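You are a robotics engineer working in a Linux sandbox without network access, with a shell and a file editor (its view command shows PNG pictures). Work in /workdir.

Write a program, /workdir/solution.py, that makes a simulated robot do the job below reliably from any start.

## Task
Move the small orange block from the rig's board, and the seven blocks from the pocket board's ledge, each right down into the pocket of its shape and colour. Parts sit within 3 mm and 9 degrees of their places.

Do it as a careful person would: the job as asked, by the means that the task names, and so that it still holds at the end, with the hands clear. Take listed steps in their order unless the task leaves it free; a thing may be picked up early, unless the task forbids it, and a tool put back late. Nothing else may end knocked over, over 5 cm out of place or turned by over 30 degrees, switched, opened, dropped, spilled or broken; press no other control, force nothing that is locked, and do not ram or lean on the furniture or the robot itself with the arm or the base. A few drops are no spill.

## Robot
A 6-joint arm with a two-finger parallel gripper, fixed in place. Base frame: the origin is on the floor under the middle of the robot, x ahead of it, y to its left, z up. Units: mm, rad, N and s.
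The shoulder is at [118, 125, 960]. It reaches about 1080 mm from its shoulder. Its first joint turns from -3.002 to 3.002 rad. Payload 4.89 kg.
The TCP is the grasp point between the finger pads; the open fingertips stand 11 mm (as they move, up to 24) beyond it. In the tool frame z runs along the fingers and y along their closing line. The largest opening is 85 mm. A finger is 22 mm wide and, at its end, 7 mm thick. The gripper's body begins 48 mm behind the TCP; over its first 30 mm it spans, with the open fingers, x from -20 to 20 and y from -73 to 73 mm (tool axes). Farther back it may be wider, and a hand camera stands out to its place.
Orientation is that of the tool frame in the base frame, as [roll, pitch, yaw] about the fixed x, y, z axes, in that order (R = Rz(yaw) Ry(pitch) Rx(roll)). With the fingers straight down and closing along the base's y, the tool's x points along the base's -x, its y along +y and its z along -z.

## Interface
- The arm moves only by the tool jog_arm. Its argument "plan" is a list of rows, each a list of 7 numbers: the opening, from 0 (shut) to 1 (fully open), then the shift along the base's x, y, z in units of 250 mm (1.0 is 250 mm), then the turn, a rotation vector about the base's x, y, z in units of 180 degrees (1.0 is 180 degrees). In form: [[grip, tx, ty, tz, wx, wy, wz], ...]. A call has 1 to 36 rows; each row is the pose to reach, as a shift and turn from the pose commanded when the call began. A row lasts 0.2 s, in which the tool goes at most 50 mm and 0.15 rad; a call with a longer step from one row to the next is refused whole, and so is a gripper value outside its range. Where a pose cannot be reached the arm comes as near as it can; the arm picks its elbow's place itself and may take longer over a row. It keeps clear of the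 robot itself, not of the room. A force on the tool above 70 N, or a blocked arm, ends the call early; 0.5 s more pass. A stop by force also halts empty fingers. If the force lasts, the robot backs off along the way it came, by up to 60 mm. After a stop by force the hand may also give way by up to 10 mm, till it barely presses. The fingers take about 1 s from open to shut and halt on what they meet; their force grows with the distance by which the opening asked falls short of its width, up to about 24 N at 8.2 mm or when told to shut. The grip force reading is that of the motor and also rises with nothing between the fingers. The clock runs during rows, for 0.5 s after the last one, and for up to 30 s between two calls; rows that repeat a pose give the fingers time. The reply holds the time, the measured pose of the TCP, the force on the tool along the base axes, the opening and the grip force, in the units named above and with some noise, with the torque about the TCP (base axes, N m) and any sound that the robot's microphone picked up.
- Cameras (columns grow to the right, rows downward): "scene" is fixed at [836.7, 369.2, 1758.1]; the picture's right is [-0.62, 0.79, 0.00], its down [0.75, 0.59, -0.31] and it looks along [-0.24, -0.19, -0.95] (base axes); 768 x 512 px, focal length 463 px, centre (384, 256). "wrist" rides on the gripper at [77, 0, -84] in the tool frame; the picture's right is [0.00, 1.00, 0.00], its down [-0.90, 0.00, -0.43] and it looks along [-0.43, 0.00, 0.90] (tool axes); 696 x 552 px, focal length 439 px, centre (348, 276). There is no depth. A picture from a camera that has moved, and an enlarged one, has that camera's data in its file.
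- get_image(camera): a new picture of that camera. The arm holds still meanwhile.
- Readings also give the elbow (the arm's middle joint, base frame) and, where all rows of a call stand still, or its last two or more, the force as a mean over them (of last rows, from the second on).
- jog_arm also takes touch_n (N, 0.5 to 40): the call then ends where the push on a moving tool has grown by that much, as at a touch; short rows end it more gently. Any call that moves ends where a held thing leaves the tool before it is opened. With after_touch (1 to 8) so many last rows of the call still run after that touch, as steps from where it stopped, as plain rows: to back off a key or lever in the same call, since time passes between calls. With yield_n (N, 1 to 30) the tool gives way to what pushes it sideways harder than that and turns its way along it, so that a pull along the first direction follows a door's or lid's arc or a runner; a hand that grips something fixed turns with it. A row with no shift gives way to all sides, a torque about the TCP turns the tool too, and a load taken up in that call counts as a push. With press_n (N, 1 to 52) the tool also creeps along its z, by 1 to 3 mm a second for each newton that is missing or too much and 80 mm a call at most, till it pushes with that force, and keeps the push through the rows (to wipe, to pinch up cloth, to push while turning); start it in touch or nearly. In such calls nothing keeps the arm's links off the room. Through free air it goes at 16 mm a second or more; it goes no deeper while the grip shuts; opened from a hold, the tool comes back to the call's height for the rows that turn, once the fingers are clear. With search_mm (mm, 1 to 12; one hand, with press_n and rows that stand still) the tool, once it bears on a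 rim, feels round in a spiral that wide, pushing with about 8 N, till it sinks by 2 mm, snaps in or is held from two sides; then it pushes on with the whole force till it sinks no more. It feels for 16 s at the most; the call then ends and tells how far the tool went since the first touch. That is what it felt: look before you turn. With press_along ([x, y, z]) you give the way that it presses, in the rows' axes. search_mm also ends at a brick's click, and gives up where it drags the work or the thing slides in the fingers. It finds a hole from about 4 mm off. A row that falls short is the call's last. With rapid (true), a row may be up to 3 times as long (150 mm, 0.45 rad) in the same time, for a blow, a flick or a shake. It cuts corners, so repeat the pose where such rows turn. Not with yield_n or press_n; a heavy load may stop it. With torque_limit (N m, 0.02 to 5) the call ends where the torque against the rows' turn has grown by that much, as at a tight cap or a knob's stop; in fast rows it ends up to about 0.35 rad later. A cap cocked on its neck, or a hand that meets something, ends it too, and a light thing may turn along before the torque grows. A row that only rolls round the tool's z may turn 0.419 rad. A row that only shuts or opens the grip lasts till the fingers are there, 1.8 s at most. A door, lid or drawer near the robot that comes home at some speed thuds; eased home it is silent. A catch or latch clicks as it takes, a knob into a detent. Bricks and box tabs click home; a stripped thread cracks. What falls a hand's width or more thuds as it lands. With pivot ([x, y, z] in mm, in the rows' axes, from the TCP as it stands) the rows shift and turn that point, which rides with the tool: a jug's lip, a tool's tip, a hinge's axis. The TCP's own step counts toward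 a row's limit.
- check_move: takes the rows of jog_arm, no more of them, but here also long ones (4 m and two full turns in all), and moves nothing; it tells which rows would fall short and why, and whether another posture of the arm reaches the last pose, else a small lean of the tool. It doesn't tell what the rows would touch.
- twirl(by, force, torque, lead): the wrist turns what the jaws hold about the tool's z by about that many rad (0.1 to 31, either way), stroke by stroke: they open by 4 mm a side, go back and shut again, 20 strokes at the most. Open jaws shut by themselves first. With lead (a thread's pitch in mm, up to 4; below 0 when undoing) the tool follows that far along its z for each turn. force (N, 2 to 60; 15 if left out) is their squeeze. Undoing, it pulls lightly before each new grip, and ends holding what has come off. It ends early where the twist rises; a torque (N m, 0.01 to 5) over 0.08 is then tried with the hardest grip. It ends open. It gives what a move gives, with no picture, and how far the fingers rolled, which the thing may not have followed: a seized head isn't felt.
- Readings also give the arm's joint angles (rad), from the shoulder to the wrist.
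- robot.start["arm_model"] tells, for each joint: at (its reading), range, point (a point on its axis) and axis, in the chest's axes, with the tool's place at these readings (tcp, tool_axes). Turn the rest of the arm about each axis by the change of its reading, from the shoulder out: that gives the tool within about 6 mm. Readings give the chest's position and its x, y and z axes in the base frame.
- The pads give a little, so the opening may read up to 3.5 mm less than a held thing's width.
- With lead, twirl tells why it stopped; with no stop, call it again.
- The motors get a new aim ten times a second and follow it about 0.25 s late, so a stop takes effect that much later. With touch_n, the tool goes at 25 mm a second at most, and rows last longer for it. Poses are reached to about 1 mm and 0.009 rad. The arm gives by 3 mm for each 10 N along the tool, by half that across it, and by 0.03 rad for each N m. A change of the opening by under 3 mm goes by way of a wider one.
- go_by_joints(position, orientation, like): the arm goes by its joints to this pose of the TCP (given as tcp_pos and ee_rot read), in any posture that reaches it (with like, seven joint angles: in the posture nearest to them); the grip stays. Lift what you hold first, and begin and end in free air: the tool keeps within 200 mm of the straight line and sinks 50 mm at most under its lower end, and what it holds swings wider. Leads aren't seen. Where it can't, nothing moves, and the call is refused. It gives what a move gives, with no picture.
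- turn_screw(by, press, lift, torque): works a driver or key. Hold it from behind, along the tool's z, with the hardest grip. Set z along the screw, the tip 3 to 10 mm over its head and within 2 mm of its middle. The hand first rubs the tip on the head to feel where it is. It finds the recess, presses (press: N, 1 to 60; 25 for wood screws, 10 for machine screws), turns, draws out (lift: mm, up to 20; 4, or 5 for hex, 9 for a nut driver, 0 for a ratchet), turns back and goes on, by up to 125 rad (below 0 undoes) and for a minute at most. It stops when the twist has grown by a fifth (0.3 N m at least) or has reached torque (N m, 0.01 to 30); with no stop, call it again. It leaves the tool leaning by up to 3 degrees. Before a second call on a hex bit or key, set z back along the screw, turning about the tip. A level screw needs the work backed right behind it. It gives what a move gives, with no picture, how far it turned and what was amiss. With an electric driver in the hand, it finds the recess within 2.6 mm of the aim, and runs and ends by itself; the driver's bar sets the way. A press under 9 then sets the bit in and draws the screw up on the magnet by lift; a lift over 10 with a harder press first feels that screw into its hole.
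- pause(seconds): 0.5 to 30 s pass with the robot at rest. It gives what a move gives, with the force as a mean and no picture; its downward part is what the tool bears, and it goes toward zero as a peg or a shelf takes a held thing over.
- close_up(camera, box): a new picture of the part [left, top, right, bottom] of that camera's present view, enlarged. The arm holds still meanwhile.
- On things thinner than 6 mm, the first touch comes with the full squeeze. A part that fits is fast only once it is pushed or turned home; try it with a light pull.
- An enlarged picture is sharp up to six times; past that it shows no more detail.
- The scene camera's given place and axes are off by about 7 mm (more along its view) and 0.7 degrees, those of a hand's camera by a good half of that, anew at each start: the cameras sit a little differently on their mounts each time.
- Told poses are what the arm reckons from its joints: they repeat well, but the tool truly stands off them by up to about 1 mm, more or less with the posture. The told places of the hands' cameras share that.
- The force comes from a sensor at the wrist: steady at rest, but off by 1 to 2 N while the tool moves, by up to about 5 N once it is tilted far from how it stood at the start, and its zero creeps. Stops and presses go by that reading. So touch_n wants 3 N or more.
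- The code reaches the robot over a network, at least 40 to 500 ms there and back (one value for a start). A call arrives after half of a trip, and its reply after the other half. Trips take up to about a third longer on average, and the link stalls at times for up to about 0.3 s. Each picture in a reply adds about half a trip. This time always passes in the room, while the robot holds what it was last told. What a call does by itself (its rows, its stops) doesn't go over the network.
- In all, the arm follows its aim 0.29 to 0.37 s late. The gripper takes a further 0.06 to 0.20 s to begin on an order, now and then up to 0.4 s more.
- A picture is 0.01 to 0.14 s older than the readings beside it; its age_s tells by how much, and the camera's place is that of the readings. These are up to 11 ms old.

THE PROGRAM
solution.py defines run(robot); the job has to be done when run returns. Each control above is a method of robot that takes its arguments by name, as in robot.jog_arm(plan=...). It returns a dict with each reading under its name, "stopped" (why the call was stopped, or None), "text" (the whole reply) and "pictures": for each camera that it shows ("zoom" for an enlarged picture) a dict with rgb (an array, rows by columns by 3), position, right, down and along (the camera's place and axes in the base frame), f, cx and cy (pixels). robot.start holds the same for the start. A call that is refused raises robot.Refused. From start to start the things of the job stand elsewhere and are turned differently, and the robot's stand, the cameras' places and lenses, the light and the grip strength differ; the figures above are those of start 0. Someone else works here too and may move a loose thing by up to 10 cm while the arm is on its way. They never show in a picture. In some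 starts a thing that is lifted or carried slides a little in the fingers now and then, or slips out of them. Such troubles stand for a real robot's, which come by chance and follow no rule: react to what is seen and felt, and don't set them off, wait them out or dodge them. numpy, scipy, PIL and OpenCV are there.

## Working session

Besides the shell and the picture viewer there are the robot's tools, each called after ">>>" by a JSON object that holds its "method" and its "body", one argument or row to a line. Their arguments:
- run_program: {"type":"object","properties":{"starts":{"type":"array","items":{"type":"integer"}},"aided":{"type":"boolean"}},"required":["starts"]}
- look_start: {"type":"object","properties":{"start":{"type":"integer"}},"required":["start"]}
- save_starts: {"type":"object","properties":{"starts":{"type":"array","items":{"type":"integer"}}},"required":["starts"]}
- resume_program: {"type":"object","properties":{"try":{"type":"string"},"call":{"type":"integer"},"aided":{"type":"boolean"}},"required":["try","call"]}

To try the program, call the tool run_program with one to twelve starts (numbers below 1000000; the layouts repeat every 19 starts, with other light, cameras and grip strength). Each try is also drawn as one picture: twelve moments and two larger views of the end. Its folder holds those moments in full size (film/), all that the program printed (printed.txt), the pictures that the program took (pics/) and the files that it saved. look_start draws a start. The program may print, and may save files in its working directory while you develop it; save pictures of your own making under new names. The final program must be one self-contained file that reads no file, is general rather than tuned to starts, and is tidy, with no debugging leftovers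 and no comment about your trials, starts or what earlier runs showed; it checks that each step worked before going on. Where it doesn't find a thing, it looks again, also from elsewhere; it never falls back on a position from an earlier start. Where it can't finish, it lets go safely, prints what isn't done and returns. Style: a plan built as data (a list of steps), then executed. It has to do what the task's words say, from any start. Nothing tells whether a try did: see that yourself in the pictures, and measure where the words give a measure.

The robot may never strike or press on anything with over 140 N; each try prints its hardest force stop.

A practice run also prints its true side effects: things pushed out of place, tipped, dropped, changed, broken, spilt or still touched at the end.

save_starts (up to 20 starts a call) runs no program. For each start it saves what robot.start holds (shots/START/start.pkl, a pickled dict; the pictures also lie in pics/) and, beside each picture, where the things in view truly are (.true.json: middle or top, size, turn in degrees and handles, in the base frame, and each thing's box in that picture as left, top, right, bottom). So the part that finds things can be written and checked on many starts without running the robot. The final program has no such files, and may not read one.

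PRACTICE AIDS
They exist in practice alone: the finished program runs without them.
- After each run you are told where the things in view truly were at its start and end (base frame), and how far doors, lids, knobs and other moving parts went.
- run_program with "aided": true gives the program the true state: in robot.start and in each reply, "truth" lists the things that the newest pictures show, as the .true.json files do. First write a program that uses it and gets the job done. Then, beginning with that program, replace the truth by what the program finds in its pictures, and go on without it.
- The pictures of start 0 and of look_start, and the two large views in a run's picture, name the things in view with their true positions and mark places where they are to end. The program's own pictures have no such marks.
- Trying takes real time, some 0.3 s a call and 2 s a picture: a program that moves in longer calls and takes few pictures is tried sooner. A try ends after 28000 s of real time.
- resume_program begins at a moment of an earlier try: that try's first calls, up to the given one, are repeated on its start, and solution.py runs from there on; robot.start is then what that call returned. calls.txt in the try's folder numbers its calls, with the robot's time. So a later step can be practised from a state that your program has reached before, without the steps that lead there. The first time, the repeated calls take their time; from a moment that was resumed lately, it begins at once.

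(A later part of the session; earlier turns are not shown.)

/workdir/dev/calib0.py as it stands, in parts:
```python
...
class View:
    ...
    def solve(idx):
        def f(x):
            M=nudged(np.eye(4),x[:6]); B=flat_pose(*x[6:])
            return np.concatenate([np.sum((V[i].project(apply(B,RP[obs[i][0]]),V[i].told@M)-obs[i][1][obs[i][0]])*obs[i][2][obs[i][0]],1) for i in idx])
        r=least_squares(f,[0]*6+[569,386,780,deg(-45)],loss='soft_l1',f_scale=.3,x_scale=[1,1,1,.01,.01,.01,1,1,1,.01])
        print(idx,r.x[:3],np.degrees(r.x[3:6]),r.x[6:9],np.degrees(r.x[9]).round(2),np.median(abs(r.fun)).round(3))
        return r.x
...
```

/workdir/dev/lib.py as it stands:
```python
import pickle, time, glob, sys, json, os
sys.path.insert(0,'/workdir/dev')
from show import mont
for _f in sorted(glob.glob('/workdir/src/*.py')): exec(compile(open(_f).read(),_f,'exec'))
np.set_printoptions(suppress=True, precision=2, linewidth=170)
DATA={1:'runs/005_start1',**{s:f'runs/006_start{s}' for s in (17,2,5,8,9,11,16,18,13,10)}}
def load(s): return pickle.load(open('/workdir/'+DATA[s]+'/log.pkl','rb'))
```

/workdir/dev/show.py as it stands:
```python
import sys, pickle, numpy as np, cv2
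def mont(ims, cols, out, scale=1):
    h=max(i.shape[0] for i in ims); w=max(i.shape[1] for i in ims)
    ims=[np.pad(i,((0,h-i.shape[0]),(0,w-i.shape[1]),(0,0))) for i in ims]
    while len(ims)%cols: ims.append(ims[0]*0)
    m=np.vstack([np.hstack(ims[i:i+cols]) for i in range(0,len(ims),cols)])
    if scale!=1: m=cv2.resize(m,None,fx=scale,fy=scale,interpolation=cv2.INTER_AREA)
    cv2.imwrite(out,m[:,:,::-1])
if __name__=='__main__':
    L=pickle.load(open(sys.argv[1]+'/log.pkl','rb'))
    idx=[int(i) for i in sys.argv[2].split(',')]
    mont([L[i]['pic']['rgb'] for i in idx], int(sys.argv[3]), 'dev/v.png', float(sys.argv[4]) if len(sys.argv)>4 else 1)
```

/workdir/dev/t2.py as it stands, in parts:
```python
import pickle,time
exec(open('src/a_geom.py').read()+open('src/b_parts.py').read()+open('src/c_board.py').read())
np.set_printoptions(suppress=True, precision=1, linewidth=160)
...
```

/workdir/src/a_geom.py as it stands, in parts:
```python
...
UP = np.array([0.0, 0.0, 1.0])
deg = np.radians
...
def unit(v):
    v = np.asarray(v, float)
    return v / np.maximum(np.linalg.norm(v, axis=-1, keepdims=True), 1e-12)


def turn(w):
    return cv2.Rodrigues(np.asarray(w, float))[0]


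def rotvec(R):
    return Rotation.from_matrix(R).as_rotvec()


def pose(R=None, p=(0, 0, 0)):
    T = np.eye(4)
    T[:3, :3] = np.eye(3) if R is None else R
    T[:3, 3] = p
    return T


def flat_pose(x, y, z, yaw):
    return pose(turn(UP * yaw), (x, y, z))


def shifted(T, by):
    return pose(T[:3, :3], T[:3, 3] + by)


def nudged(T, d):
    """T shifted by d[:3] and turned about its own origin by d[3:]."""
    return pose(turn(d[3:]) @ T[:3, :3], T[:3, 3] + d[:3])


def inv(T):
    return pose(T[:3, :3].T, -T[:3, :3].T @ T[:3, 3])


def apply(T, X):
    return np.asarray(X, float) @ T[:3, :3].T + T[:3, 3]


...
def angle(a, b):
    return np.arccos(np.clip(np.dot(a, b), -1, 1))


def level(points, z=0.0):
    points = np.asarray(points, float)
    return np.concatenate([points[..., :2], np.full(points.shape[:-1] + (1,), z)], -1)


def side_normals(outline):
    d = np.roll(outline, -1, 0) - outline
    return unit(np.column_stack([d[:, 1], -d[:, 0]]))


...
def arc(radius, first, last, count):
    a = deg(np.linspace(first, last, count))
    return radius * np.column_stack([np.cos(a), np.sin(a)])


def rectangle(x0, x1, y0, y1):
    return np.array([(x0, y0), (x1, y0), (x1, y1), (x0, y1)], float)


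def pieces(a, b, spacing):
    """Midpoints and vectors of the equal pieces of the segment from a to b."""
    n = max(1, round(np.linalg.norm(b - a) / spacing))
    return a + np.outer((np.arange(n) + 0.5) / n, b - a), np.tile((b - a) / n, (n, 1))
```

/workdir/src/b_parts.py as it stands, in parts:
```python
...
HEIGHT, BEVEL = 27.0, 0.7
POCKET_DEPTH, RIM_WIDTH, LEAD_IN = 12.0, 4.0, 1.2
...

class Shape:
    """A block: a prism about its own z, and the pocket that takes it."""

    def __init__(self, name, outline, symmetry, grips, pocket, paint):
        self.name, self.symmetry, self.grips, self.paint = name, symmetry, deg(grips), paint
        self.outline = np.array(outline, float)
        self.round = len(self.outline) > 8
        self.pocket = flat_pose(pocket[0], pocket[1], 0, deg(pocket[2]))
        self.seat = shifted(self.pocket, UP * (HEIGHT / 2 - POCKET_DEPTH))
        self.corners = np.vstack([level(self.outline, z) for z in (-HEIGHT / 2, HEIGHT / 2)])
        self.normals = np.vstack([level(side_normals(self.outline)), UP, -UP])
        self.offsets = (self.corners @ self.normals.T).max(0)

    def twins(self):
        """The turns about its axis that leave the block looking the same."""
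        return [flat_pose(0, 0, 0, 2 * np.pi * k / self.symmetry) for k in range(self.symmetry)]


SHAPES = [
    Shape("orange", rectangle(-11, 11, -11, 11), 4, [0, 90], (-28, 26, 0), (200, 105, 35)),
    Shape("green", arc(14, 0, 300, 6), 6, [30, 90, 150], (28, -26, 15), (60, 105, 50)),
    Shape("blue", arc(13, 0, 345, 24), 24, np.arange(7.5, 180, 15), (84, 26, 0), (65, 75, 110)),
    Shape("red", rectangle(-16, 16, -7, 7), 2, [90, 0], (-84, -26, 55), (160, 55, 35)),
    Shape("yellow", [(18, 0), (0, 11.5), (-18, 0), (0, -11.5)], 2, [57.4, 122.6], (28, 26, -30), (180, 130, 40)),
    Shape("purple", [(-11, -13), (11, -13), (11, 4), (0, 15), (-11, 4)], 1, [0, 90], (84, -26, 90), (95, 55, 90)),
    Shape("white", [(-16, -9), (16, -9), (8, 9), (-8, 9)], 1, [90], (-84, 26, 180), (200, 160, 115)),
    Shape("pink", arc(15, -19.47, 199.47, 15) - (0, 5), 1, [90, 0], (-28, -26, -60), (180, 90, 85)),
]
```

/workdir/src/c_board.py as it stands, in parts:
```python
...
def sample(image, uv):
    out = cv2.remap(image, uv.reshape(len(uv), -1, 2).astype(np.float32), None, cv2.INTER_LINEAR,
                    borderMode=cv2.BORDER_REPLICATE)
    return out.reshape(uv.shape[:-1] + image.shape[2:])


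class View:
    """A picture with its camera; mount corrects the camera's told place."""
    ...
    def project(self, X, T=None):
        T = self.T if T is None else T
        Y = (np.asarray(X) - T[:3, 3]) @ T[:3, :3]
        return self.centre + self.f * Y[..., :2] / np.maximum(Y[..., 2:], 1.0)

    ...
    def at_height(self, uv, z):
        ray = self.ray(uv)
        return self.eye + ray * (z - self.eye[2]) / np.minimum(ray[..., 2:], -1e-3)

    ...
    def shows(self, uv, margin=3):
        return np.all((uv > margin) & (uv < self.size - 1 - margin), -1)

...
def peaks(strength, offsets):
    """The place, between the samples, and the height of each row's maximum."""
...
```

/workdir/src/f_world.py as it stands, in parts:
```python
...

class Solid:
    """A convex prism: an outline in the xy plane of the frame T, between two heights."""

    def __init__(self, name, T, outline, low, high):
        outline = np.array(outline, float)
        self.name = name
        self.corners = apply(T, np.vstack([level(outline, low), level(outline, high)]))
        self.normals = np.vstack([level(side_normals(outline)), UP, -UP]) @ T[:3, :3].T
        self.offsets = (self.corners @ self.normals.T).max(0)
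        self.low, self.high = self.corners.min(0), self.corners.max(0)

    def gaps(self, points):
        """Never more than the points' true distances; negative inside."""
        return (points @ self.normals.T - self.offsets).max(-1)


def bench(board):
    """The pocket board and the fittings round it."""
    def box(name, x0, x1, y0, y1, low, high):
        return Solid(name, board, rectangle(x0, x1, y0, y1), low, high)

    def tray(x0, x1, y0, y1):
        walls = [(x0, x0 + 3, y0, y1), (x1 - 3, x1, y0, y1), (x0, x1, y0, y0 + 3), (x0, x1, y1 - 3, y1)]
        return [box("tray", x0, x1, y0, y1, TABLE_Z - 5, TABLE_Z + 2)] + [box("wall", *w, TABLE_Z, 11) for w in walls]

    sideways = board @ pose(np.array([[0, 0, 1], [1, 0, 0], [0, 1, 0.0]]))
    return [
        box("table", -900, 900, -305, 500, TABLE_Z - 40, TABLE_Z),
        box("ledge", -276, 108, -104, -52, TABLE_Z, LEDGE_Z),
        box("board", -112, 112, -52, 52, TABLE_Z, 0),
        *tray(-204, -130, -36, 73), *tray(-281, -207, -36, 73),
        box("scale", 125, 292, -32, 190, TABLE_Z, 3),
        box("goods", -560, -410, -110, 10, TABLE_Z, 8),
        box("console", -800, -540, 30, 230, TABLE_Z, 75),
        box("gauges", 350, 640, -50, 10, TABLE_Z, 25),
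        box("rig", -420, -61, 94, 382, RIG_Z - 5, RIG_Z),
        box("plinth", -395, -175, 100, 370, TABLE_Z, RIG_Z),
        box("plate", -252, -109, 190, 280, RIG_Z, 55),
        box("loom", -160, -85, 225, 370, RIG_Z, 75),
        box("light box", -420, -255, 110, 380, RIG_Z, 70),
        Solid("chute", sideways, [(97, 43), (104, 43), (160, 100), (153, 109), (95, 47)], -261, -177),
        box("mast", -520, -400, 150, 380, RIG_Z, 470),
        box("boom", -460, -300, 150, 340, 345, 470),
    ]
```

View /workdir/dev/v.png

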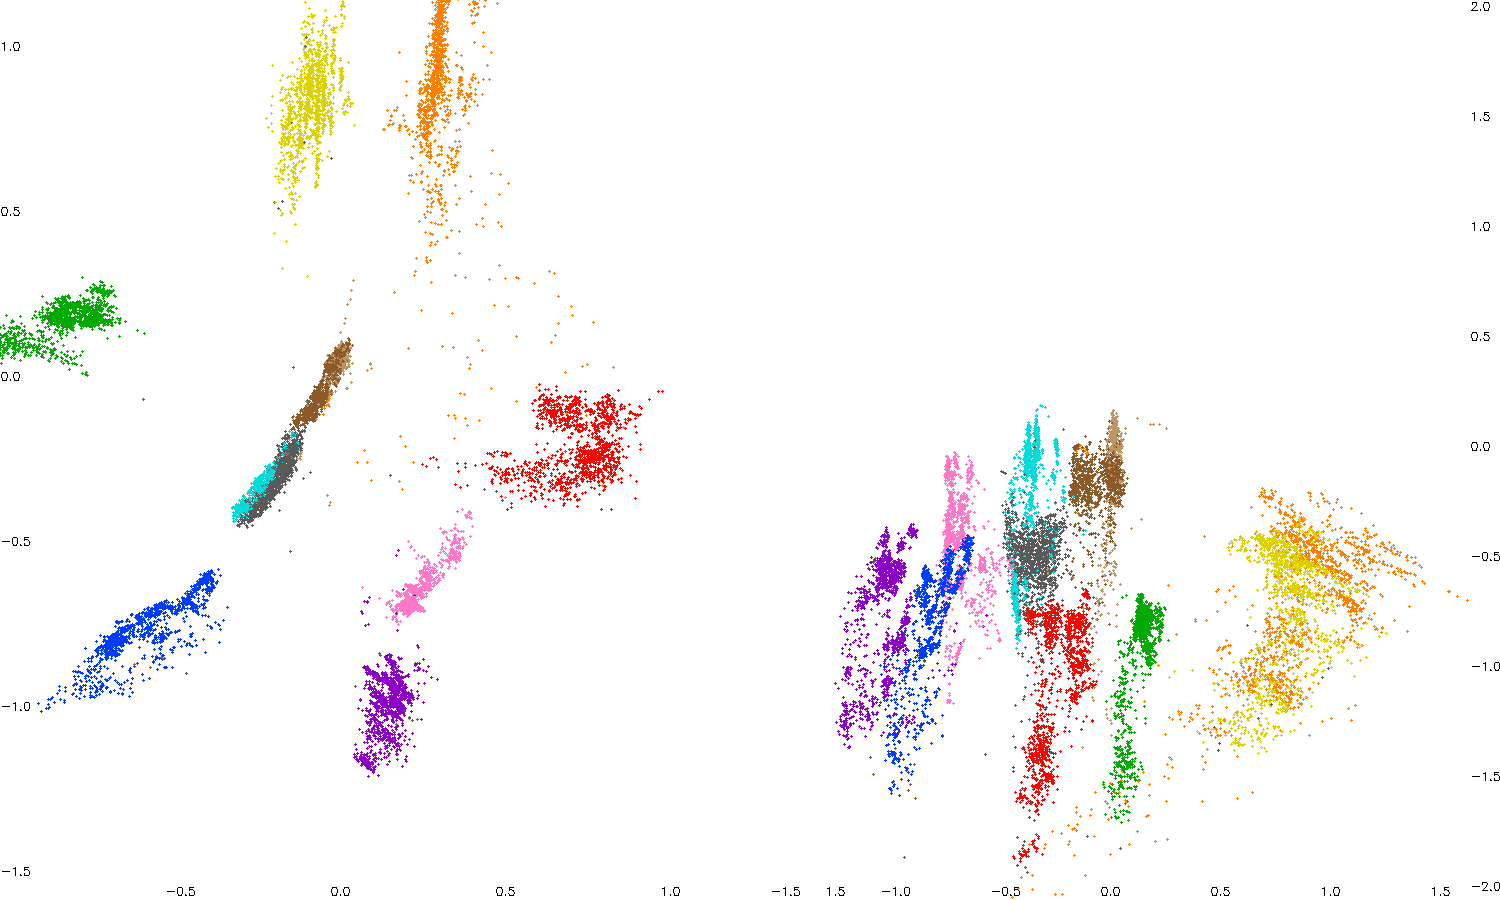

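```bash
cd /workdir; python3 - <<'E'
s=open('src/b_parts.py').read()
i=s.index('class Shape:')
s=s[:i]+'''class Shape:
    """A block: a prism about its own z, and the pocket that takes it.

    grips: directions across it, in degrees, in which two pads hold it well, the best first.
    tint: the stretch that it covers in (log R/G, log G/B), counted from the board's wood.
    """

    def __init__(self, name, outline, symmetry, grips, pocket, paint, tint):
        self.name, self.symmetry, self.grips, self.paint = name, symmetry, deg(grips), paint
        self.outline, self.tint = np.array(outline, float), tint
        self.pocket = flat_pose(pocket[0], pocket[1], 0, deg(pocket[2]))
        self.seat = shifted(self.pocket, UP * (HEIGHT / 2 - POCKET_DEPTH))
        self.corners = np.vstack([level(self.outline, z) for z in (-HEIGHT / 2, HEIGHT / 2)])
        self.normals = np.vstack([level(side_normals(self.outline)), -UP, UP])
        self.offsets = (self.corners @ self.normals.T).max(0)
        self.twins = [flat_pose(0, 0, 0, 2 * np.pi * k / symmetry) for k in range(symmetry)]

    def edges(self, spacing):
        """Pieces of its edges: middles, vectors, the faces to their left and right, and which are sharp."""
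        n, rows = len(self.outline), []
        for i in range(n):
            j = (i + 1) % n
            for a, b, left, right in ((i, j, i, n), (n + i, n + j, n + 1, i), (j, n + j, i, j)):
                sharp = self.normals[left] @ self.normals[right] < 0.9
                middles, vectors = pieces(self.corners[a], self.corners[b], spacing)
                rows += [(m, v, left, right, sharp) for m, v in zip(middles, vectors)]
        return [np.array(column) for column in zip(*rows)]

    def solid(self, T):
        return Solid(self.name, T, self.outline, -HEIGHT / 2, HEIGHT / 2)

    def bottom(self, T):
        return apply(T, self.corners)[:, 2].min()


SHAPES = [
    Shape("orange", rectangle(-11, 11, -11, 11), 4, [0, 90],
          (-28, 26, 0), (200, 105, 35), [(0.26, 0.55), (0.38, 1.4)]),
    Shape("green", arc(14, 0, 300, 6), 6, [30, 90, 150],
          (28, -26, 15), (60, 105, 50), [(-1.0, 0.08), (-0.72, 0.22)]),
    Shape("blue", arc(13, 0, 345, 24), 24, np.arange(7.5, 180, 15),
          (84, 26, 0), (65, 75, 110), [(-0.45, -0.66), (-0.8, -0.95)]),
    Shape("red", rectangle(-16, 16, -7, 7), 2, [90, 0],
          (-84, -26, 55), (160, 55, 35), [(0.55, -0.27), (0.85, -0.12)]),
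    Shape("yellow", [(18, 0), (0, 11.5), (-18, 0), (0, -11.5)], 2, [57.4, 122.6],
          (28, 26, -30), (180, 130, 40), [(-0.15, 0.55), (-0.03, 1.2)]),
    Shape("purple", [(-11, -13), (11, -13), (11, 4), (0, 15), (-11, 4)], 1, [0, 90],
          (84, -26, 90), (95, 55, 90), [(0.17, -0.9), (0.1, -1.17)]),
    Shape("white", [(-16, -9), (16, -9), (8, 9), (-8, 9)], 1, [90],
          (-84, 26, 180), (200, 160, 115), None),
    Shape("pink", arc(15, -19.47, 199.47, 15) - (0, 5), 1, [90, 0],
          (-28, -26, -60), (180, 90, 85), [(0.18, -0.68), (0.35, -0.5)]),
]
PLAIN_TINT = [(-0.32, -0.44), (0.04, 0.12)]
'''
open('src/b_parts.py','w').write(s)
w=open('src/f_world.py').read()
i=w.index('class Solid:'); j=w.index('def bench(')
solid=w[i:j]
solid=solid.rstrip('\n')+'''

    def hides(self, eye, points):
        """Which of the points it hides from the eye."""
        rate, room = (points - eye) @ self.normals.T, self.offsets - self.normals @ eye
        part = room / np.where(np.abs(rate) < 1e-9, 1e-9, rate)
        enter = np.where(rate < 0, part, 0).max(-1).clip(0)
        leave = np.where(rate >= 0, part, 1).min(-1).clip(None, 1)
        return enter < leave - 1e-3
'''
open('src/f_world.py','w').write(w[:i]+w[j:])
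open('src/a_geom.py','a').write('\n\n'+solid)
E
cat > src/d_blocks.py <<'E'


# ---------------------------------------------------------------- blocks in pictures

OPPONENTS = np.array([[1, -1, 0], [0, 1, -1], [1 / 3, 1 / 3, 1 / 3]], np.float32)
CONTRAST = OPPONENTS * np.array([[1.2], [0.8], [1.0]], np.float32)


def tint_distance(tints, stretch):
    a, b = np.array(stretch, np.float32)
    part = np.clip((tints - a) @ (b - a) / np.sum((b - a) ** 2), 0, 1)
    return np.linalg.norm(tints - a - part[..., None] * (b - a), axis=-1)


def colour_votes(log, wood, scale):
    """For each block a map from -1 (not its colour) to 1 (its colour); scale is in pixels a millimetre."""
    tints = (log - wood) @ OPPONENTS[:2].T
    distances = np.array([tint_distance(tints, shape.tint or PLAIN_TINT) for shape in SHAPES])
    votes = {}
    for i, shape in enumerate(SHAPES):
        others = np.minimum(np.delete(distances, i, 0).min(0), 0.45)
        votes[shape.name] = np.tanh((others - distances[i]) / 0.1)
    blue = log[..., 2]
    small = cv2.resize((blue * 45).astype(np.uint8), None, fx=0.4 / scale, fy=0.4 / scale,
                       interpolation=cv2.INTER_AREA)
    ground = cv2.resize(cv2.medianBlur(cv2.copyMakeBorder(small, *[16] * 4, cv2.BORDER_REFLECT), 33)[16:-16, 16:-16],
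                        blue.shape[::-1]) / np.float32(45)
    pale = np.minimum(np.tanh((blue - ground - 0.15) / 0.1), np.tanh((-0.12 - tints[..., 1]) / 0.05))
    votes["white"] = np.minimum(votes["white"], np.maximum(pale, -0.15))
    return votes


def colour_spots(view, wood, z):
    """Block-sized patches of each block's colour as (pixel, area in square mm), for things at the height z."""
    scale = view.scale(view.at_height(view.centre, z))
    votes = colour_votes(cv2.GaussianBlur(view.log, (0, 0), 1.0), wood, scale)
    disc = cv2.getStructuringElement(cv2.MORPH_ELLIPSE, (int(6 * scale) | 1,) * 2)
    spots = {}
    for name, vote in votes.items():
        _, _, stats, middles = cv2.connectedComponentsWithStats(
            cv2.morphologyEx((vote > 0.3).astype(np.uint8), cv2.MORPH_OPEN, disc))
        areas = [s[cv2.CC_STAT_AREA] / view.scale(view.at_height(m, z)) ** 2 for s, m in zip(stats, middles)]
        spots[name] = [(m, a) for m, a in zip(middles[1:], areas[1:]) if 90 < a < 2600]
    return spots


class Evidence:
    """What one picture says about one block near a point. The solids may hide parts of it."""

    SCALE, SIZE = 2.0, 192

    def __init__(self, view, shape, near, wood, solids=()):
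        self.view, self.shape = view, shape
        self.scale = view.scale(near)
        self.zoom = self.SCALE / self.scale
        self.origin = view.project(near) - self.SIZE / 2 / self.zoom
        grid = self.origin + np.dstack(np.meshgrid(*[np.arange(self.SIZE)] * 2)) / self.zoom
        log = sample(cv2.GaussianBlur(view.log, (0, 0), max(0.6, 0.35 * self.scale)), grid)
        front = view.eye + view.ray(grid[::2, ::2]) * (np.linalg.norm(near - view.eye) - 17)
        self.solids = [s for s in solids if s.hides(view.eye, front[::4, ::4]).any() or s.gaps(near) < 30]
        hidden = sum((s.hides(view.eye, front) for s in self.solids), np.zeros(front.shape[:2]))
        seen = (view.shows(grid) & (np.kron(hidden, np.ones((2, 2))) == 0)).astype(np.float32)
        votes = colour_votes(log, wood, self.SCALE)
        other = np.max([vote for name, vote in votes.items() if name != shape.name], 0)
        self.vote = np.maximum(votes[shape.name], np.where(other > 0, -0.3, -1)).astype(np.float32) * seen
        lines, field = self.lines(log) * seen[..., None], self.field(self.vote)
        self.maps = {blur: np.dstack([cv2.GaussianBlur(lines, (0, 0), blur * self.SCALE) * 2.5 * blur * self.SCALE,
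                                      field]).astype(np.float32) for blur in (2.2, 1.0, 0.5)}
        self.sharp = cv2.GaussianBlur(view.log @ CONTRAST.T, (0, 0), max(0.7, 0.18 * self.scale))
        self.coarse, self.fine = shape.edges(4.0), shape.edges(2.0)

    @staticmethod
    def lines(log):
        """Thin edges, each as its strength (up to 1) times the unit vector of its doubled direction."""
        image = log @ CONTRAST.T
        gx, gy = [cv2.Sobel(image, cv2.CV_32F, *d) / 8 for d in ((1, 0), (0, 1))]
        doubled = np.dstack([np.sum(gx * gx - gy * gy, -1), np.sum(2 * gx * gy, -1)])
        strength = np.linalg.norm(doubled, axis=-1)
        way = np.arctan2(doubled[..., 1], doubled[..., 0]) / 2
        grid, step = np.dstack(np.meshgrid(*map(np.arange, strength.shape))), np.dstack([np.cos(way), np.sin(way)])
        crest = (strength >= sample(strength, grid + step)) & (strength > sample(strength, grid - step))
        return doubled * (crest / (strength + 0.018 ** 2))[..., None]

    @staticmethod
    def field(vote):
        """A vector field whose flow out of any outline is the sum of the votes inside it."""
        vote = cv2.GaussianBlur(vote, (0, 0), 1.5)
        return np.dstack([np.cumsum(vote, 1) - vote / 2, np.cumsum(vote, 0) - vote / 2]) / 2

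    def middle(self):
        """The pixel in the middle of the nearest patch of the block's colour."""
        grid = np.dstack(np.meshgrid(*[np.arange(self.SIZE)] * 2))
        middle = np.full(2, self.SIZE / 2)
        for radius in (30, 24, 24):
            weight = np.maximum(self.vote, 0) * (np.linalg.norm(grid - middle, axis=-1) < radius * self.SCALE) + 1e-9
            middle = np.tensordot(weight, grid, 2) / weight.sum()
        return self.origin + middle / self.zoom

    def scores(self, R, p, blur):
        """How well each of many poses explains the picture's edges and colours."""
        middles, vectors, left, right, sharp = self.coarse
        view, camera = self.view, self.view.T[:3, :3]
        facing = np.einsum("hij,hi->hj", R, view.eye - p) @ self.shape.normals.T > self.shape.offsets
        outline = facing[:, left].astype(np.float32) - facing[:, right]
        shown = (outline != 0) | (facing[:, left] & sharp)
        M = (camera.T @ R).astype(np.float32)
        Y = M @ middles.T.astype(np.float32) + ((p - view.eye) @ camera).astype(np.float32)[..., None]
        D = M @ vectors.T.astype(np.float32)
        xy, f = Y[:, :2] / Y[:, 2:], np.float32(view.f * self.zoom)
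        dx, dy = ((D[:, :2] - xy * D[:, 2:]) * f / Y[:, 2:]).transpose(1, 0, 2)
        pixels = xy.transpose(0, 2, 1) * f + ((view.centre - self.origin) * self.zoom).astype(np.float32)
        cos2, sin2, flow_x, flow_y = sample(self.maps[blur], pixels).transpose(2, 0, 1)
        length = np.hypot(dx, dy) + 1e-6
        on_edge = np.minimum(((dy * dy - dx * dx) * cos2 - 2 * dx * dy * sin2) / length, length) - 0.25 * length
        inside = -np.sum(outline * (flow_x * dy - flow_y * dx), 1)
        return np.sum(shown * on_edge, 1) / (150 * self.SCALE) + inside / (800 * self.SCALE ** 2)

    def contour(self, T):
        """Points on the block's visible edges, bevels allowed for: points, ways along, lengths, on the outline."""
        middles, vectors, left, right, sharp = self.fine
        shape, eye = self.shape, apply(inv(T), self.view.eye)
        facing = shape.normals @ eye > shape.offsets
        a, b = shape.normals[left], shape.normals[right]
        outline = facing[left] != facing[right]
        bevel_shown = np.sum((a + b) * (eye - middles), 1) > 0
        to_left = np.where(outline, facing[left] != bevel_shown, 0.5)[:, None]
        points = middles - BEVEL * (vectors[:, 2:] == 0) * (to_left * b + (1 - to_left) * a)
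        keep = (outline | (facing[left] & sharp)) & self.view.shows(self.view.project(apply(T, points)), 8)
        for solid in self.solids:
            keep &= ~solid.hides(self.view.eye, apply(T, points) + UP * 0.7)
        return points[keep], vectors[keep], outline[keep]

    def measure(self, T, reach):
        """The picture's edges next to the contour: points, pixels, normals in mm a pixel, weights, lengths."""
        points, vectors, outline = self.contour(T)
        if len(points) == 0:
            return np.zeros((0, 3)), np.zeros((0, 2)), np.zeros((0, 2)), np.zeros(0), np.zeros(0)
        uv = self.view.project(apply(T, points))
        along = (self.view.project(apply(T, points + vectors)) - uv) / self.scale
        across = unit(along)[:, ::-1] * (1, -1)
        offsets = np.arange(-reach - 0.3, reach + 0.31, 0.1)
        probe = uv[:, None] + offsets[:, None] * across[:, None] * self.scale
        profile = sum(sample(self.sharp, probe + k * self.scale * along[:, None]) for k in (-0.4, -0.2, 0, 0.2, 0.4))
        step = np.linalg.norm(profile[:, 6:] - profile[:, :-6], axis=-1) / 5
        offsets = offsets[3:-3]
        crest = np.pad((step[:, 1:-1] >= step[:, :-2]) & (step[:, 1:-1] >= step[:, 2:]), ((0, 0), (1, 1)))
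        best = (crest * np.sqrt(step) * np.exp(-0.5 * (offsets / reach) ** 2)).argmax(1)
        offset, strength = peaks(step * (np.abs(np.arange(len(offsets)) - best[:, None]) <= 1), offsets)
        weight = crest.any(1) * strength ** 2 / (strength ** 2 + 0.04 ** 2)
        lengths = np.linalg.norm(along, axis=1) * np.where(outline, 1, 0.5)
        return points, uv + offset[:, None] * across * self.scale, across / self.scale, weight, lengths


def refine(evidence, T, prior=None, reaches=(2.0, 1.4, 1.0, 0.8)):
    """Moves the pose onto the pictures' edges. Gives it with the share of its edges that were found.

    prior: a pose, and how far off it may be along and about the base's axes.
    """
    anchor, spread = prior or (T, [20, 20, 20, 0.5, 0.5, 0.5])
    for reach in reaches:
        found = [e.measure(T, reach) for e in evidence]
        weight, lengths = [np.concatenate([f[k] for f in found]) for k in (3, 4)]

        def errors(T):
            return np.concatenate([np.sum((e.view.project(apply(T, f[0])) - f[1]) * f[2], 1)
                                   for e, f in zip(evidence, found)])

        for _ in range(3):
            error = errors(T)
            J = np.column_stack([(errors(nudged(T, d)) - error) / 1e-4 for d in np.eye(6) * 1e-4])
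            w = weight * lengths / (1 + (error / (0.25 * reach)) ** 2) / 1.0
            off = np.r_[T[:3, 3] - anchor[:3, 3], rotvec(T[:3, :3] @ anchor[:3, :3].T)]
            stiff = 1 / np.square(spread)
            T = nudged(T, -np.linalg.solve(J.T @ (J * w[:, None]) + np.diag(stiff), J.T @ (w * error) + stiff * off))
    return T, np.sum(weight * lengths * np.exp(-(errors(T) / 0.45) ** 4)) / (lengths.sum() + 5)


def all_turns(shape):
    """Turns of a block: standing, lying on each side, and a coarser net of all the rest."""
    def net(axes, step):
        spins = Rotation.from_rotvec(np.outer(np.arange(0, 2 * np.pi / shape.symmetry, deg(step)), UP)).as_matrix()
        return [turn(unit(np.cross(UP, axis)) * angle(UP, axis)) @ spin for axis in axes for spin in spins]

    height = (np.arange(90) + 0.5) / 90
    around = np.arange(90) * np.pi * (3 - np.sqrt(5))
    axes = np.column_stack([np.sqrt(1 - height ** 2) * np.cos(around), np.sqrt(1 - height ** 2) * np.sin(around), height])
    sides = shape.normals[:max(1, len(shape.outline) // shape.symmetry)]
    lying = [turn(UP * yaw) @ np.array([UP, np.cross(UP, n), -n]) for n in sides for yaw in deg(np.arange(0, 360, 10))]
    return np.array(net([UP], 5) * 6 + lying + net(axes, 15))


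def crossing(evidence, near):
    """Where the lines of sight to the block's colour meet, drawn a little toward the point near."""
    A, b = np.eye(3) * 0.004, near * 0.004
    for e in evidence:
        ray = e.view.ray(e.middle())
        across = np.eye(3) - np.outer(ray, ray)
        A, b = A + across, b + across @ e.view.eye
    return np.linalg.solve(A, b)


def search(evidence, R, p, sizes, prior=None):
    """Improves many poses by random steps of these sizes (mm), then refines the best: pose, score, edge share."""
    random = np.random.default_rng(0)
    shape = evidence[0].shape

    def scores(R, p, blur):
        total = np.concatenate([sum(e.scores(R[i:i + 2000], p[i:i + 2000], blur) for e in evidence)
                                for i in range(0, len(p), 2000)]) / len(evidence)
        if prior:
            total -= 0.02 * np.sum(((p - prior[0][:3, 3]) / prior[1][:3]) ** 2, 1)
        return total

    def distinct(R, p, score, count):
        marks = (R @ shape.corners.T + p[..., None]).transpose(0, 2, 1) @ PROBES.T
        marks, kept = marks.max(1), []
        for i in np.argsort(-score)[:40 * count]:
            if len(kept) < count and (not kept or np.abs(marks[kept] - marks[i]).max(1).min() > 2.0):
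                kept.append(i)
        return R[kept], p[kept]

    score = scores(R, p, 2.2)
    for k, size in enumerate(sizes):
        R, p = distinct(R, p, score, max(8, 60 >> (k // 2)))
        count = 1500 // len(p)
        steps = random.normal(size=(len(p), count, 6)) * size * random.random((len(p), count, 2)).repeat(3, 2)
        steps[:, 0] = 0
        turns = Rotation.from_rotvec(steps[..., 3:].reshape(-1, 3) / 14).as_matrix()
        R, p = turns @ R.repeat(count, 0), (p[:, None] + steps[..., :3]).reshape(-1, 3)
        score = scores(R, p, 2.2 if size > 2.5 else 1.0)
        best = score.reshape(-1, count).argmax(1) + np.arange(0, len(p), count)
        R, p, score = R[best], p[best], score[best]
    fits = [refine(evidence, pose(*start), prior) for start in zip(*distinct(R, p, score, 6))]
    score = scores(np.array([T[:3, :3] for T, _ in fits]), np.array([T[:3, 3] for T, _ in fits]), 0.5)
    best = np.argmax(score + [share for _, share in fits])
    return fits[best][0], score[best], fits[best][1]


PROBES = unit([(x, y, z) for x in (-1, 0, 1) for y in (-1, 0, 1) for z in (-1, 0, 1) if x or y or z])


def fit_block(evidence, near):
    """The pose of a block that may stand, lean or lie anywhere close to the point near."""
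    R = np.tile(all_turns(evidence[0].shape), (2, 1, 1))
    starts = np.array([crossing(evidence, near), near])
    p = starts[(np.arange(len(R)) >= len(R) / 2) * 1] + np.random.default_rng(0).normal(size=(len(R), 3)) * 1.5
    return search(evidence, R, p, (6, 5, 4, 3, 2.5, 2, 1.5, 1))
E
cat > dev/t8.py <<'E'
from lib import *
def wood_of(D):
    v=View(D['log'][1]['pic'],D['mount']); rng=np.random.default_rng(0)
    return np.median(sample(v.log,v.project(apply(D['board'],level(rng.uniform((-100,-5),(100,5),(200,2)))))),0)
def overlay(e,T,size=260):
    v=e.view; c=v.project(T[:3,3]); k=size/(60*e.scale)
    M=np.array([[k,0,size/2-k*c[0]],[0,k,size/2-k*c[1]]])
    im=cv2.warpAffine(np.clip(255*(v.rgb/255.)**.7,0,255).astype(np.uint8),M,(size,size),flags=cv2.INTER_AREA)
    for p in v.project(apply(T,e.contour(T)[0])): cv2.circle(im,tuple(np.round((M@[*p,1])*8).astype(int)),6,(255,255,255),-1,cv2.LINE_AA,3)
    return im
if __name__=='__main__':
  ims=[]
  for s in [int(a) for a in sys.argv[1:]] or DATA:
    D=load(s); wood=wood_of(D); out=[]
    for sh in SHAPES:
        t=[t for t in D['truth'] if sh.name in t['name'] and 'block' in t['name']][0]
        t0=time.time()
        near=np.array(t['centre'])+np.random.default_rng(s).normal(0,4,3)
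        ev=[Evidence(View(l['pic'],D['mount']),sh,near,wood) for l in D['log'] if l['tag']==sh.name]
        T,score,share=fit_block(ev,near)
        lo,hi=sh.corners.min(0),sh.corners.max(0)
        c=apply(T,(lo+hi)/2); tilt=np.degrees(angle(abs(T[2,2])*1,1))
        bad=np.linalg.norm(c-t['centre'])>3 or abs(tilt-t['tilt'])>3
        out.append(f"{sh.name[:3]} {np.linalg.norm(c-t['centre']):.1f} t{tilt:.0f}/{t['tilt']} {score:.2f} {share:.2f}"+('!!' if bad else ''))
        if bad or t['tilt'] or (sh.name=='white' and len(sys.argv)>1): ims+=[overlay(e,T) for e in ev]
    print(s,' | '.join(out),f'{time.time()-t0:.1f}s')
  mont(ims[:36],6,'dev/v.png')
E
python3 dev/t8.py
```

```text
1 ora 1.5 t1/0 1.48 0.83 | gre 2.0 t1/0 1.48 0.92 | blu 1.6 t1/0 1.43 0.89 | red 2.0 t0/0 1.32 0.88 | yel 1.8 t1/0 1.34 0.92 | pur 1.4 t1/0 1.26 0.90 | whi 2.2 t1/0 1.01 0.88 | pin 1.8 t1/0 1.51 0.90 0.4s
17 ora 1.7 t0/0 1.65 0.86 | gre 1.7 t1/0 1.43 0.94 | blu 2.1 t1/0 1.46 0.91 | red 2.4 t1/0 1.37 0.90 | yel 2.0 t1/0 1.47 0.95 | pur 2.5 t1/0 1.49 0.88 | whi 2.4 t1/0 1.00 0.86 | pin 2.5 t1/0 1.50 0.90 0.4s
2 ora 2.0 t0/0 1.49 0.88 | gre 1.5 t0/0 1.44 0.84 | blu 1.4 t1/0 1.18 0.89 | red 1.1 t16/16 1.27 0.91 | yel 2.0 t1/0 1.35 0.90 | pur 1.4 t1/0 1.40 0.91 | whi 2.2 t1/0 1.02 0.85 | pin 1.5 t26/28 1.73 0.91 0.5s
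5 ora 1.0 t0/0 1.47 0.89 | gre 1.0 t1/0 1.41 0.86 | blu 1.1 t1/0 1.30 0.91 | red 0.9 t1/0 1.34 0.87 | yel 1.1 t1/0 1.32 0.91 | pur 1.5 t89/90 1.37 0.95 | whi 1.2 t1/0 0.91 0.90 | pin 0.8 t89/90 1.65 0.96 0.5s
8 ora 1.8 t1/0 1.50 0.91 | gre 1.5 t1/0 1.41 0.92 | blu 1.8 t1/0 1.10 0.93 | red 1.9 t1/0 1.54 0.93 | yel 1.6 t2/0 1.22 0.96 | pur 1.3 t1/0 1.08 0.91 | whi 1.4 t90/90 0.71 0.84 | pin 2.0 t1/0 1.48 0.92 0.5s
9 ora 2.0 t0/0 1.25 0.81 | gre 1.5 t1/0 1.56 0.87 | blu 0.5 t19/19 1.33 0.89 | red 1.8 t1/0 1.44 0.88 | yel 1.1 t1/0 1.46 0.94 | pur 2.0 t1/0 1.19 0.91 | whi 2.1 t2/0 0.92 0.84 | pin 1.6 t1/0 1.54 0.91 0.5s
11 ora 2.0 t0/0 1.41 0.92 | gre 0.7 t1/0 1.42 0.89 | blu 1.3 t89/90 1.37 0.95 | red 1.0 t1/0 1.40 0.89 | yel 1.7 t1/0 1.18 0.88 | pur 1.3 t1/0 1.26 0.95 | whi 1.2 t1/0 0.98 0.87 | pin 0.9 t1/0 1.41 0.91 0.4s
16 ora 1.3 t1/0 1.42 0.81 | gre 1.3 t1/0 1.33 0.90 | blu 1.2 t0/0 1.02 0.87 | red 1.7 t1/0 1.44 0.90 | yel 1.3 t1/0 1.23 0.91 | pur 1.3 t1/0 1.09 0.92 | whi 1.3 t89/90 1.41 0.92 | pin 1.2 t1/0 1.44 0.94 0.5s
18 ora 1.4 t0/0 1.36 0.90 | gre 1.9 t1/0 1.31 0.92 | blu 1.1 t1/0 1.02 0.91 | red 2.2 t1/0 1.47 0.93 | yel 1.5 t89/90 1.71 0.94 | pur 1.3 t1/0 1.41 0.92 | whi 1.8 t1/0 1.02 0.89 | pin 1.4 t1/0 1.37 0.92 0.5s
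13 ora 1.5 t0/0 0.69 0.78 | gre 0.9 t1/0 1.43 0.93 | blu 0.9 t1/0 1.19 0.93 | red 1.3 t1/0 1.37 0.90 | yel 1.2 t2/0 1.38 0.91 | pur 0.8 t1/0 1.35 0.92 | whi 1.3 t1/0 0.89 0.88 | pin 1.0 t1/0 1.33 0.91 0.4s
10 ora 2.1 t0/0 1.41 0.89 | gre 1.6 t1/0 1.40 0.89 | blu 1.7 t1/0 1.11 0.87 | red 1.2 t1/0 1.39 0.89 | yel 1.5 t1/0 1.18 0.93 | pur 1.2 t1/0 1.41 0.92 | whi 1.5 t1/0 1.04 0.90 | pin 1.1 t1/0 1.48 0.94 0.6s
```

```bash
cd /workdir; ls -la . src dev; wc -l src/*.py
```

```text
.:
total 56
drwxr-xr-x  8 agent agent  4096 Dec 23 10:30 .
drwxr-xr-x 22 root  root   4096 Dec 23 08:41 ..
drwxr-xr-x  2 agent agent  4096 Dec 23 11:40 dev
drwxr-xr-x  2 agent agent  4096 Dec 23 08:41 pics
drwxr-xr-x 18 agent agent  4096 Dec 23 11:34 runs
drwxr-xr-x 21 agent agent  4096 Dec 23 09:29 shots
-rw-r--r--  1 agent agent 20408 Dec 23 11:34 solution.py
drwxr-xr-x  2 agent agent  4096 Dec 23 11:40 src
drwxr-xr-x  3 agent agent  4096 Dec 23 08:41 start0

dev:
total 13664
drwxr-xr-x 2 agent agent    4096 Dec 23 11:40 .
drwxr-xr-x 8 agent agent    4096 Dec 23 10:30 ..
-rw-r--r-- 1 agent agent    2255 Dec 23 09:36 base.py
-rw-r--r-- 1 agent agent     440 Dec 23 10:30 cal0.pkl
-rw-r--r-- 1 agent agent     440 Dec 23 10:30 cal10.pkl
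-rw-r--r-- 1 agent agent    5454 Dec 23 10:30 calib0.py
-rw-r--r-- 1 agent agent    1892 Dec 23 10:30 calib1.py
-rw-r--r-- 1 agent agent    1316 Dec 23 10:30 calib2.py
-rw-r--r-- 1 agent agent    1408 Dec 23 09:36 e1.py
-rw-r--r-- 1 agent agent    2123 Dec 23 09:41 e2.py
-rw-r--r-- 1 agent agent    3452 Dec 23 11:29 e3.py
-rw-r--r-- 1 agent agent    3523 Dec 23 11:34 e4.py
-rw-r--r-- 1 agent agent    4456 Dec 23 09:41 kin.py
-rw-r--r-- 1 agent agent     417 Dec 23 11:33 lib.py
-rw-r--r-- 1 agent agent 2202263 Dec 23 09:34 m0.png
-rw-r--r-- 1 agent agent 2283003 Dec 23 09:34 m1.png
-rw-r--r-- 1 agent agent 2242216 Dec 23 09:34 m2.png
-rw-r--r-- 1 agent agent 2077900 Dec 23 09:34 m3.png
-rw-r--r-- 1 agent agent 1781791 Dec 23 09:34 m4.png
-rw-r--r-- 1 agent agent     387 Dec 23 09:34 mont.py
-rw-r--r-- 1 agent agent     750 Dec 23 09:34 overview.py
-rw-r--r-- 1 agent agent     903 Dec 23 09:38 rect.py
-rw-r--r-- 1 agent agent     702 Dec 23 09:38 show.py
-rw-r--r-- 1 agent agent    1488 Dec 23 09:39 t1.py
-rw-r--r-- 1 agent agent     419 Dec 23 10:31 t2.py
-rw-r--r-- 1 agent agent     683 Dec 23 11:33 t3.py
-rw-r--r-- 1 agent agent     245 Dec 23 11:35 t4.py
-rw-r--r-- 1 agent agent    2012 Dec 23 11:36 t5.py
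-rw-r--r-- 1 agent agent    1214 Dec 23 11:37 t6.py
-rw-r--r-- 1 agent agent    2307 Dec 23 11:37 t7.py
-rw-r--r-- 1 agent agent    1616 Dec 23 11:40 t8.py
-rw-r--r-- 1 agent agent 1489972 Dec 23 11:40 v.png
-rw-r--r-- 1 agent agent 1785603 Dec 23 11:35 v2.png

src:
total 52
drwxr-xr-x 2 agent agent  4096 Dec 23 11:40 .
drwxr-xr-x 8 agent agent  4096 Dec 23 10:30 ..
-rw-r--r-- 1 agent agent  3276 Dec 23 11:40 a_geom.py
-rw-r--r-- 1 agent agent  3271 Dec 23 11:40 b_parts.py
-rw-r--r-- 1 agent agent  7546 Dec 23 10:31 c_board.py
-rw-r--r-- 1 agent agent 14000 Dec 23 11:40 d_blocks.py
-rw-r--r-- 1 agent agent  3022 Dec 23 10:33 e_kin.py
-rw-r--r-- 1 agent agent  1602 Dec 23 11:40 f_world.py
-rw-r--r-- 1 agent agent  2103 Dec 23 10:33 g_arm.py
  114 src/a_geom.py
   65 src/b_parts.py
  155 src/c_board.py
  247 src/d_blocks.py
   68 src/e_kin.py
   32 src/f_world.py
   52 src/g_arm.py
  733 total
```

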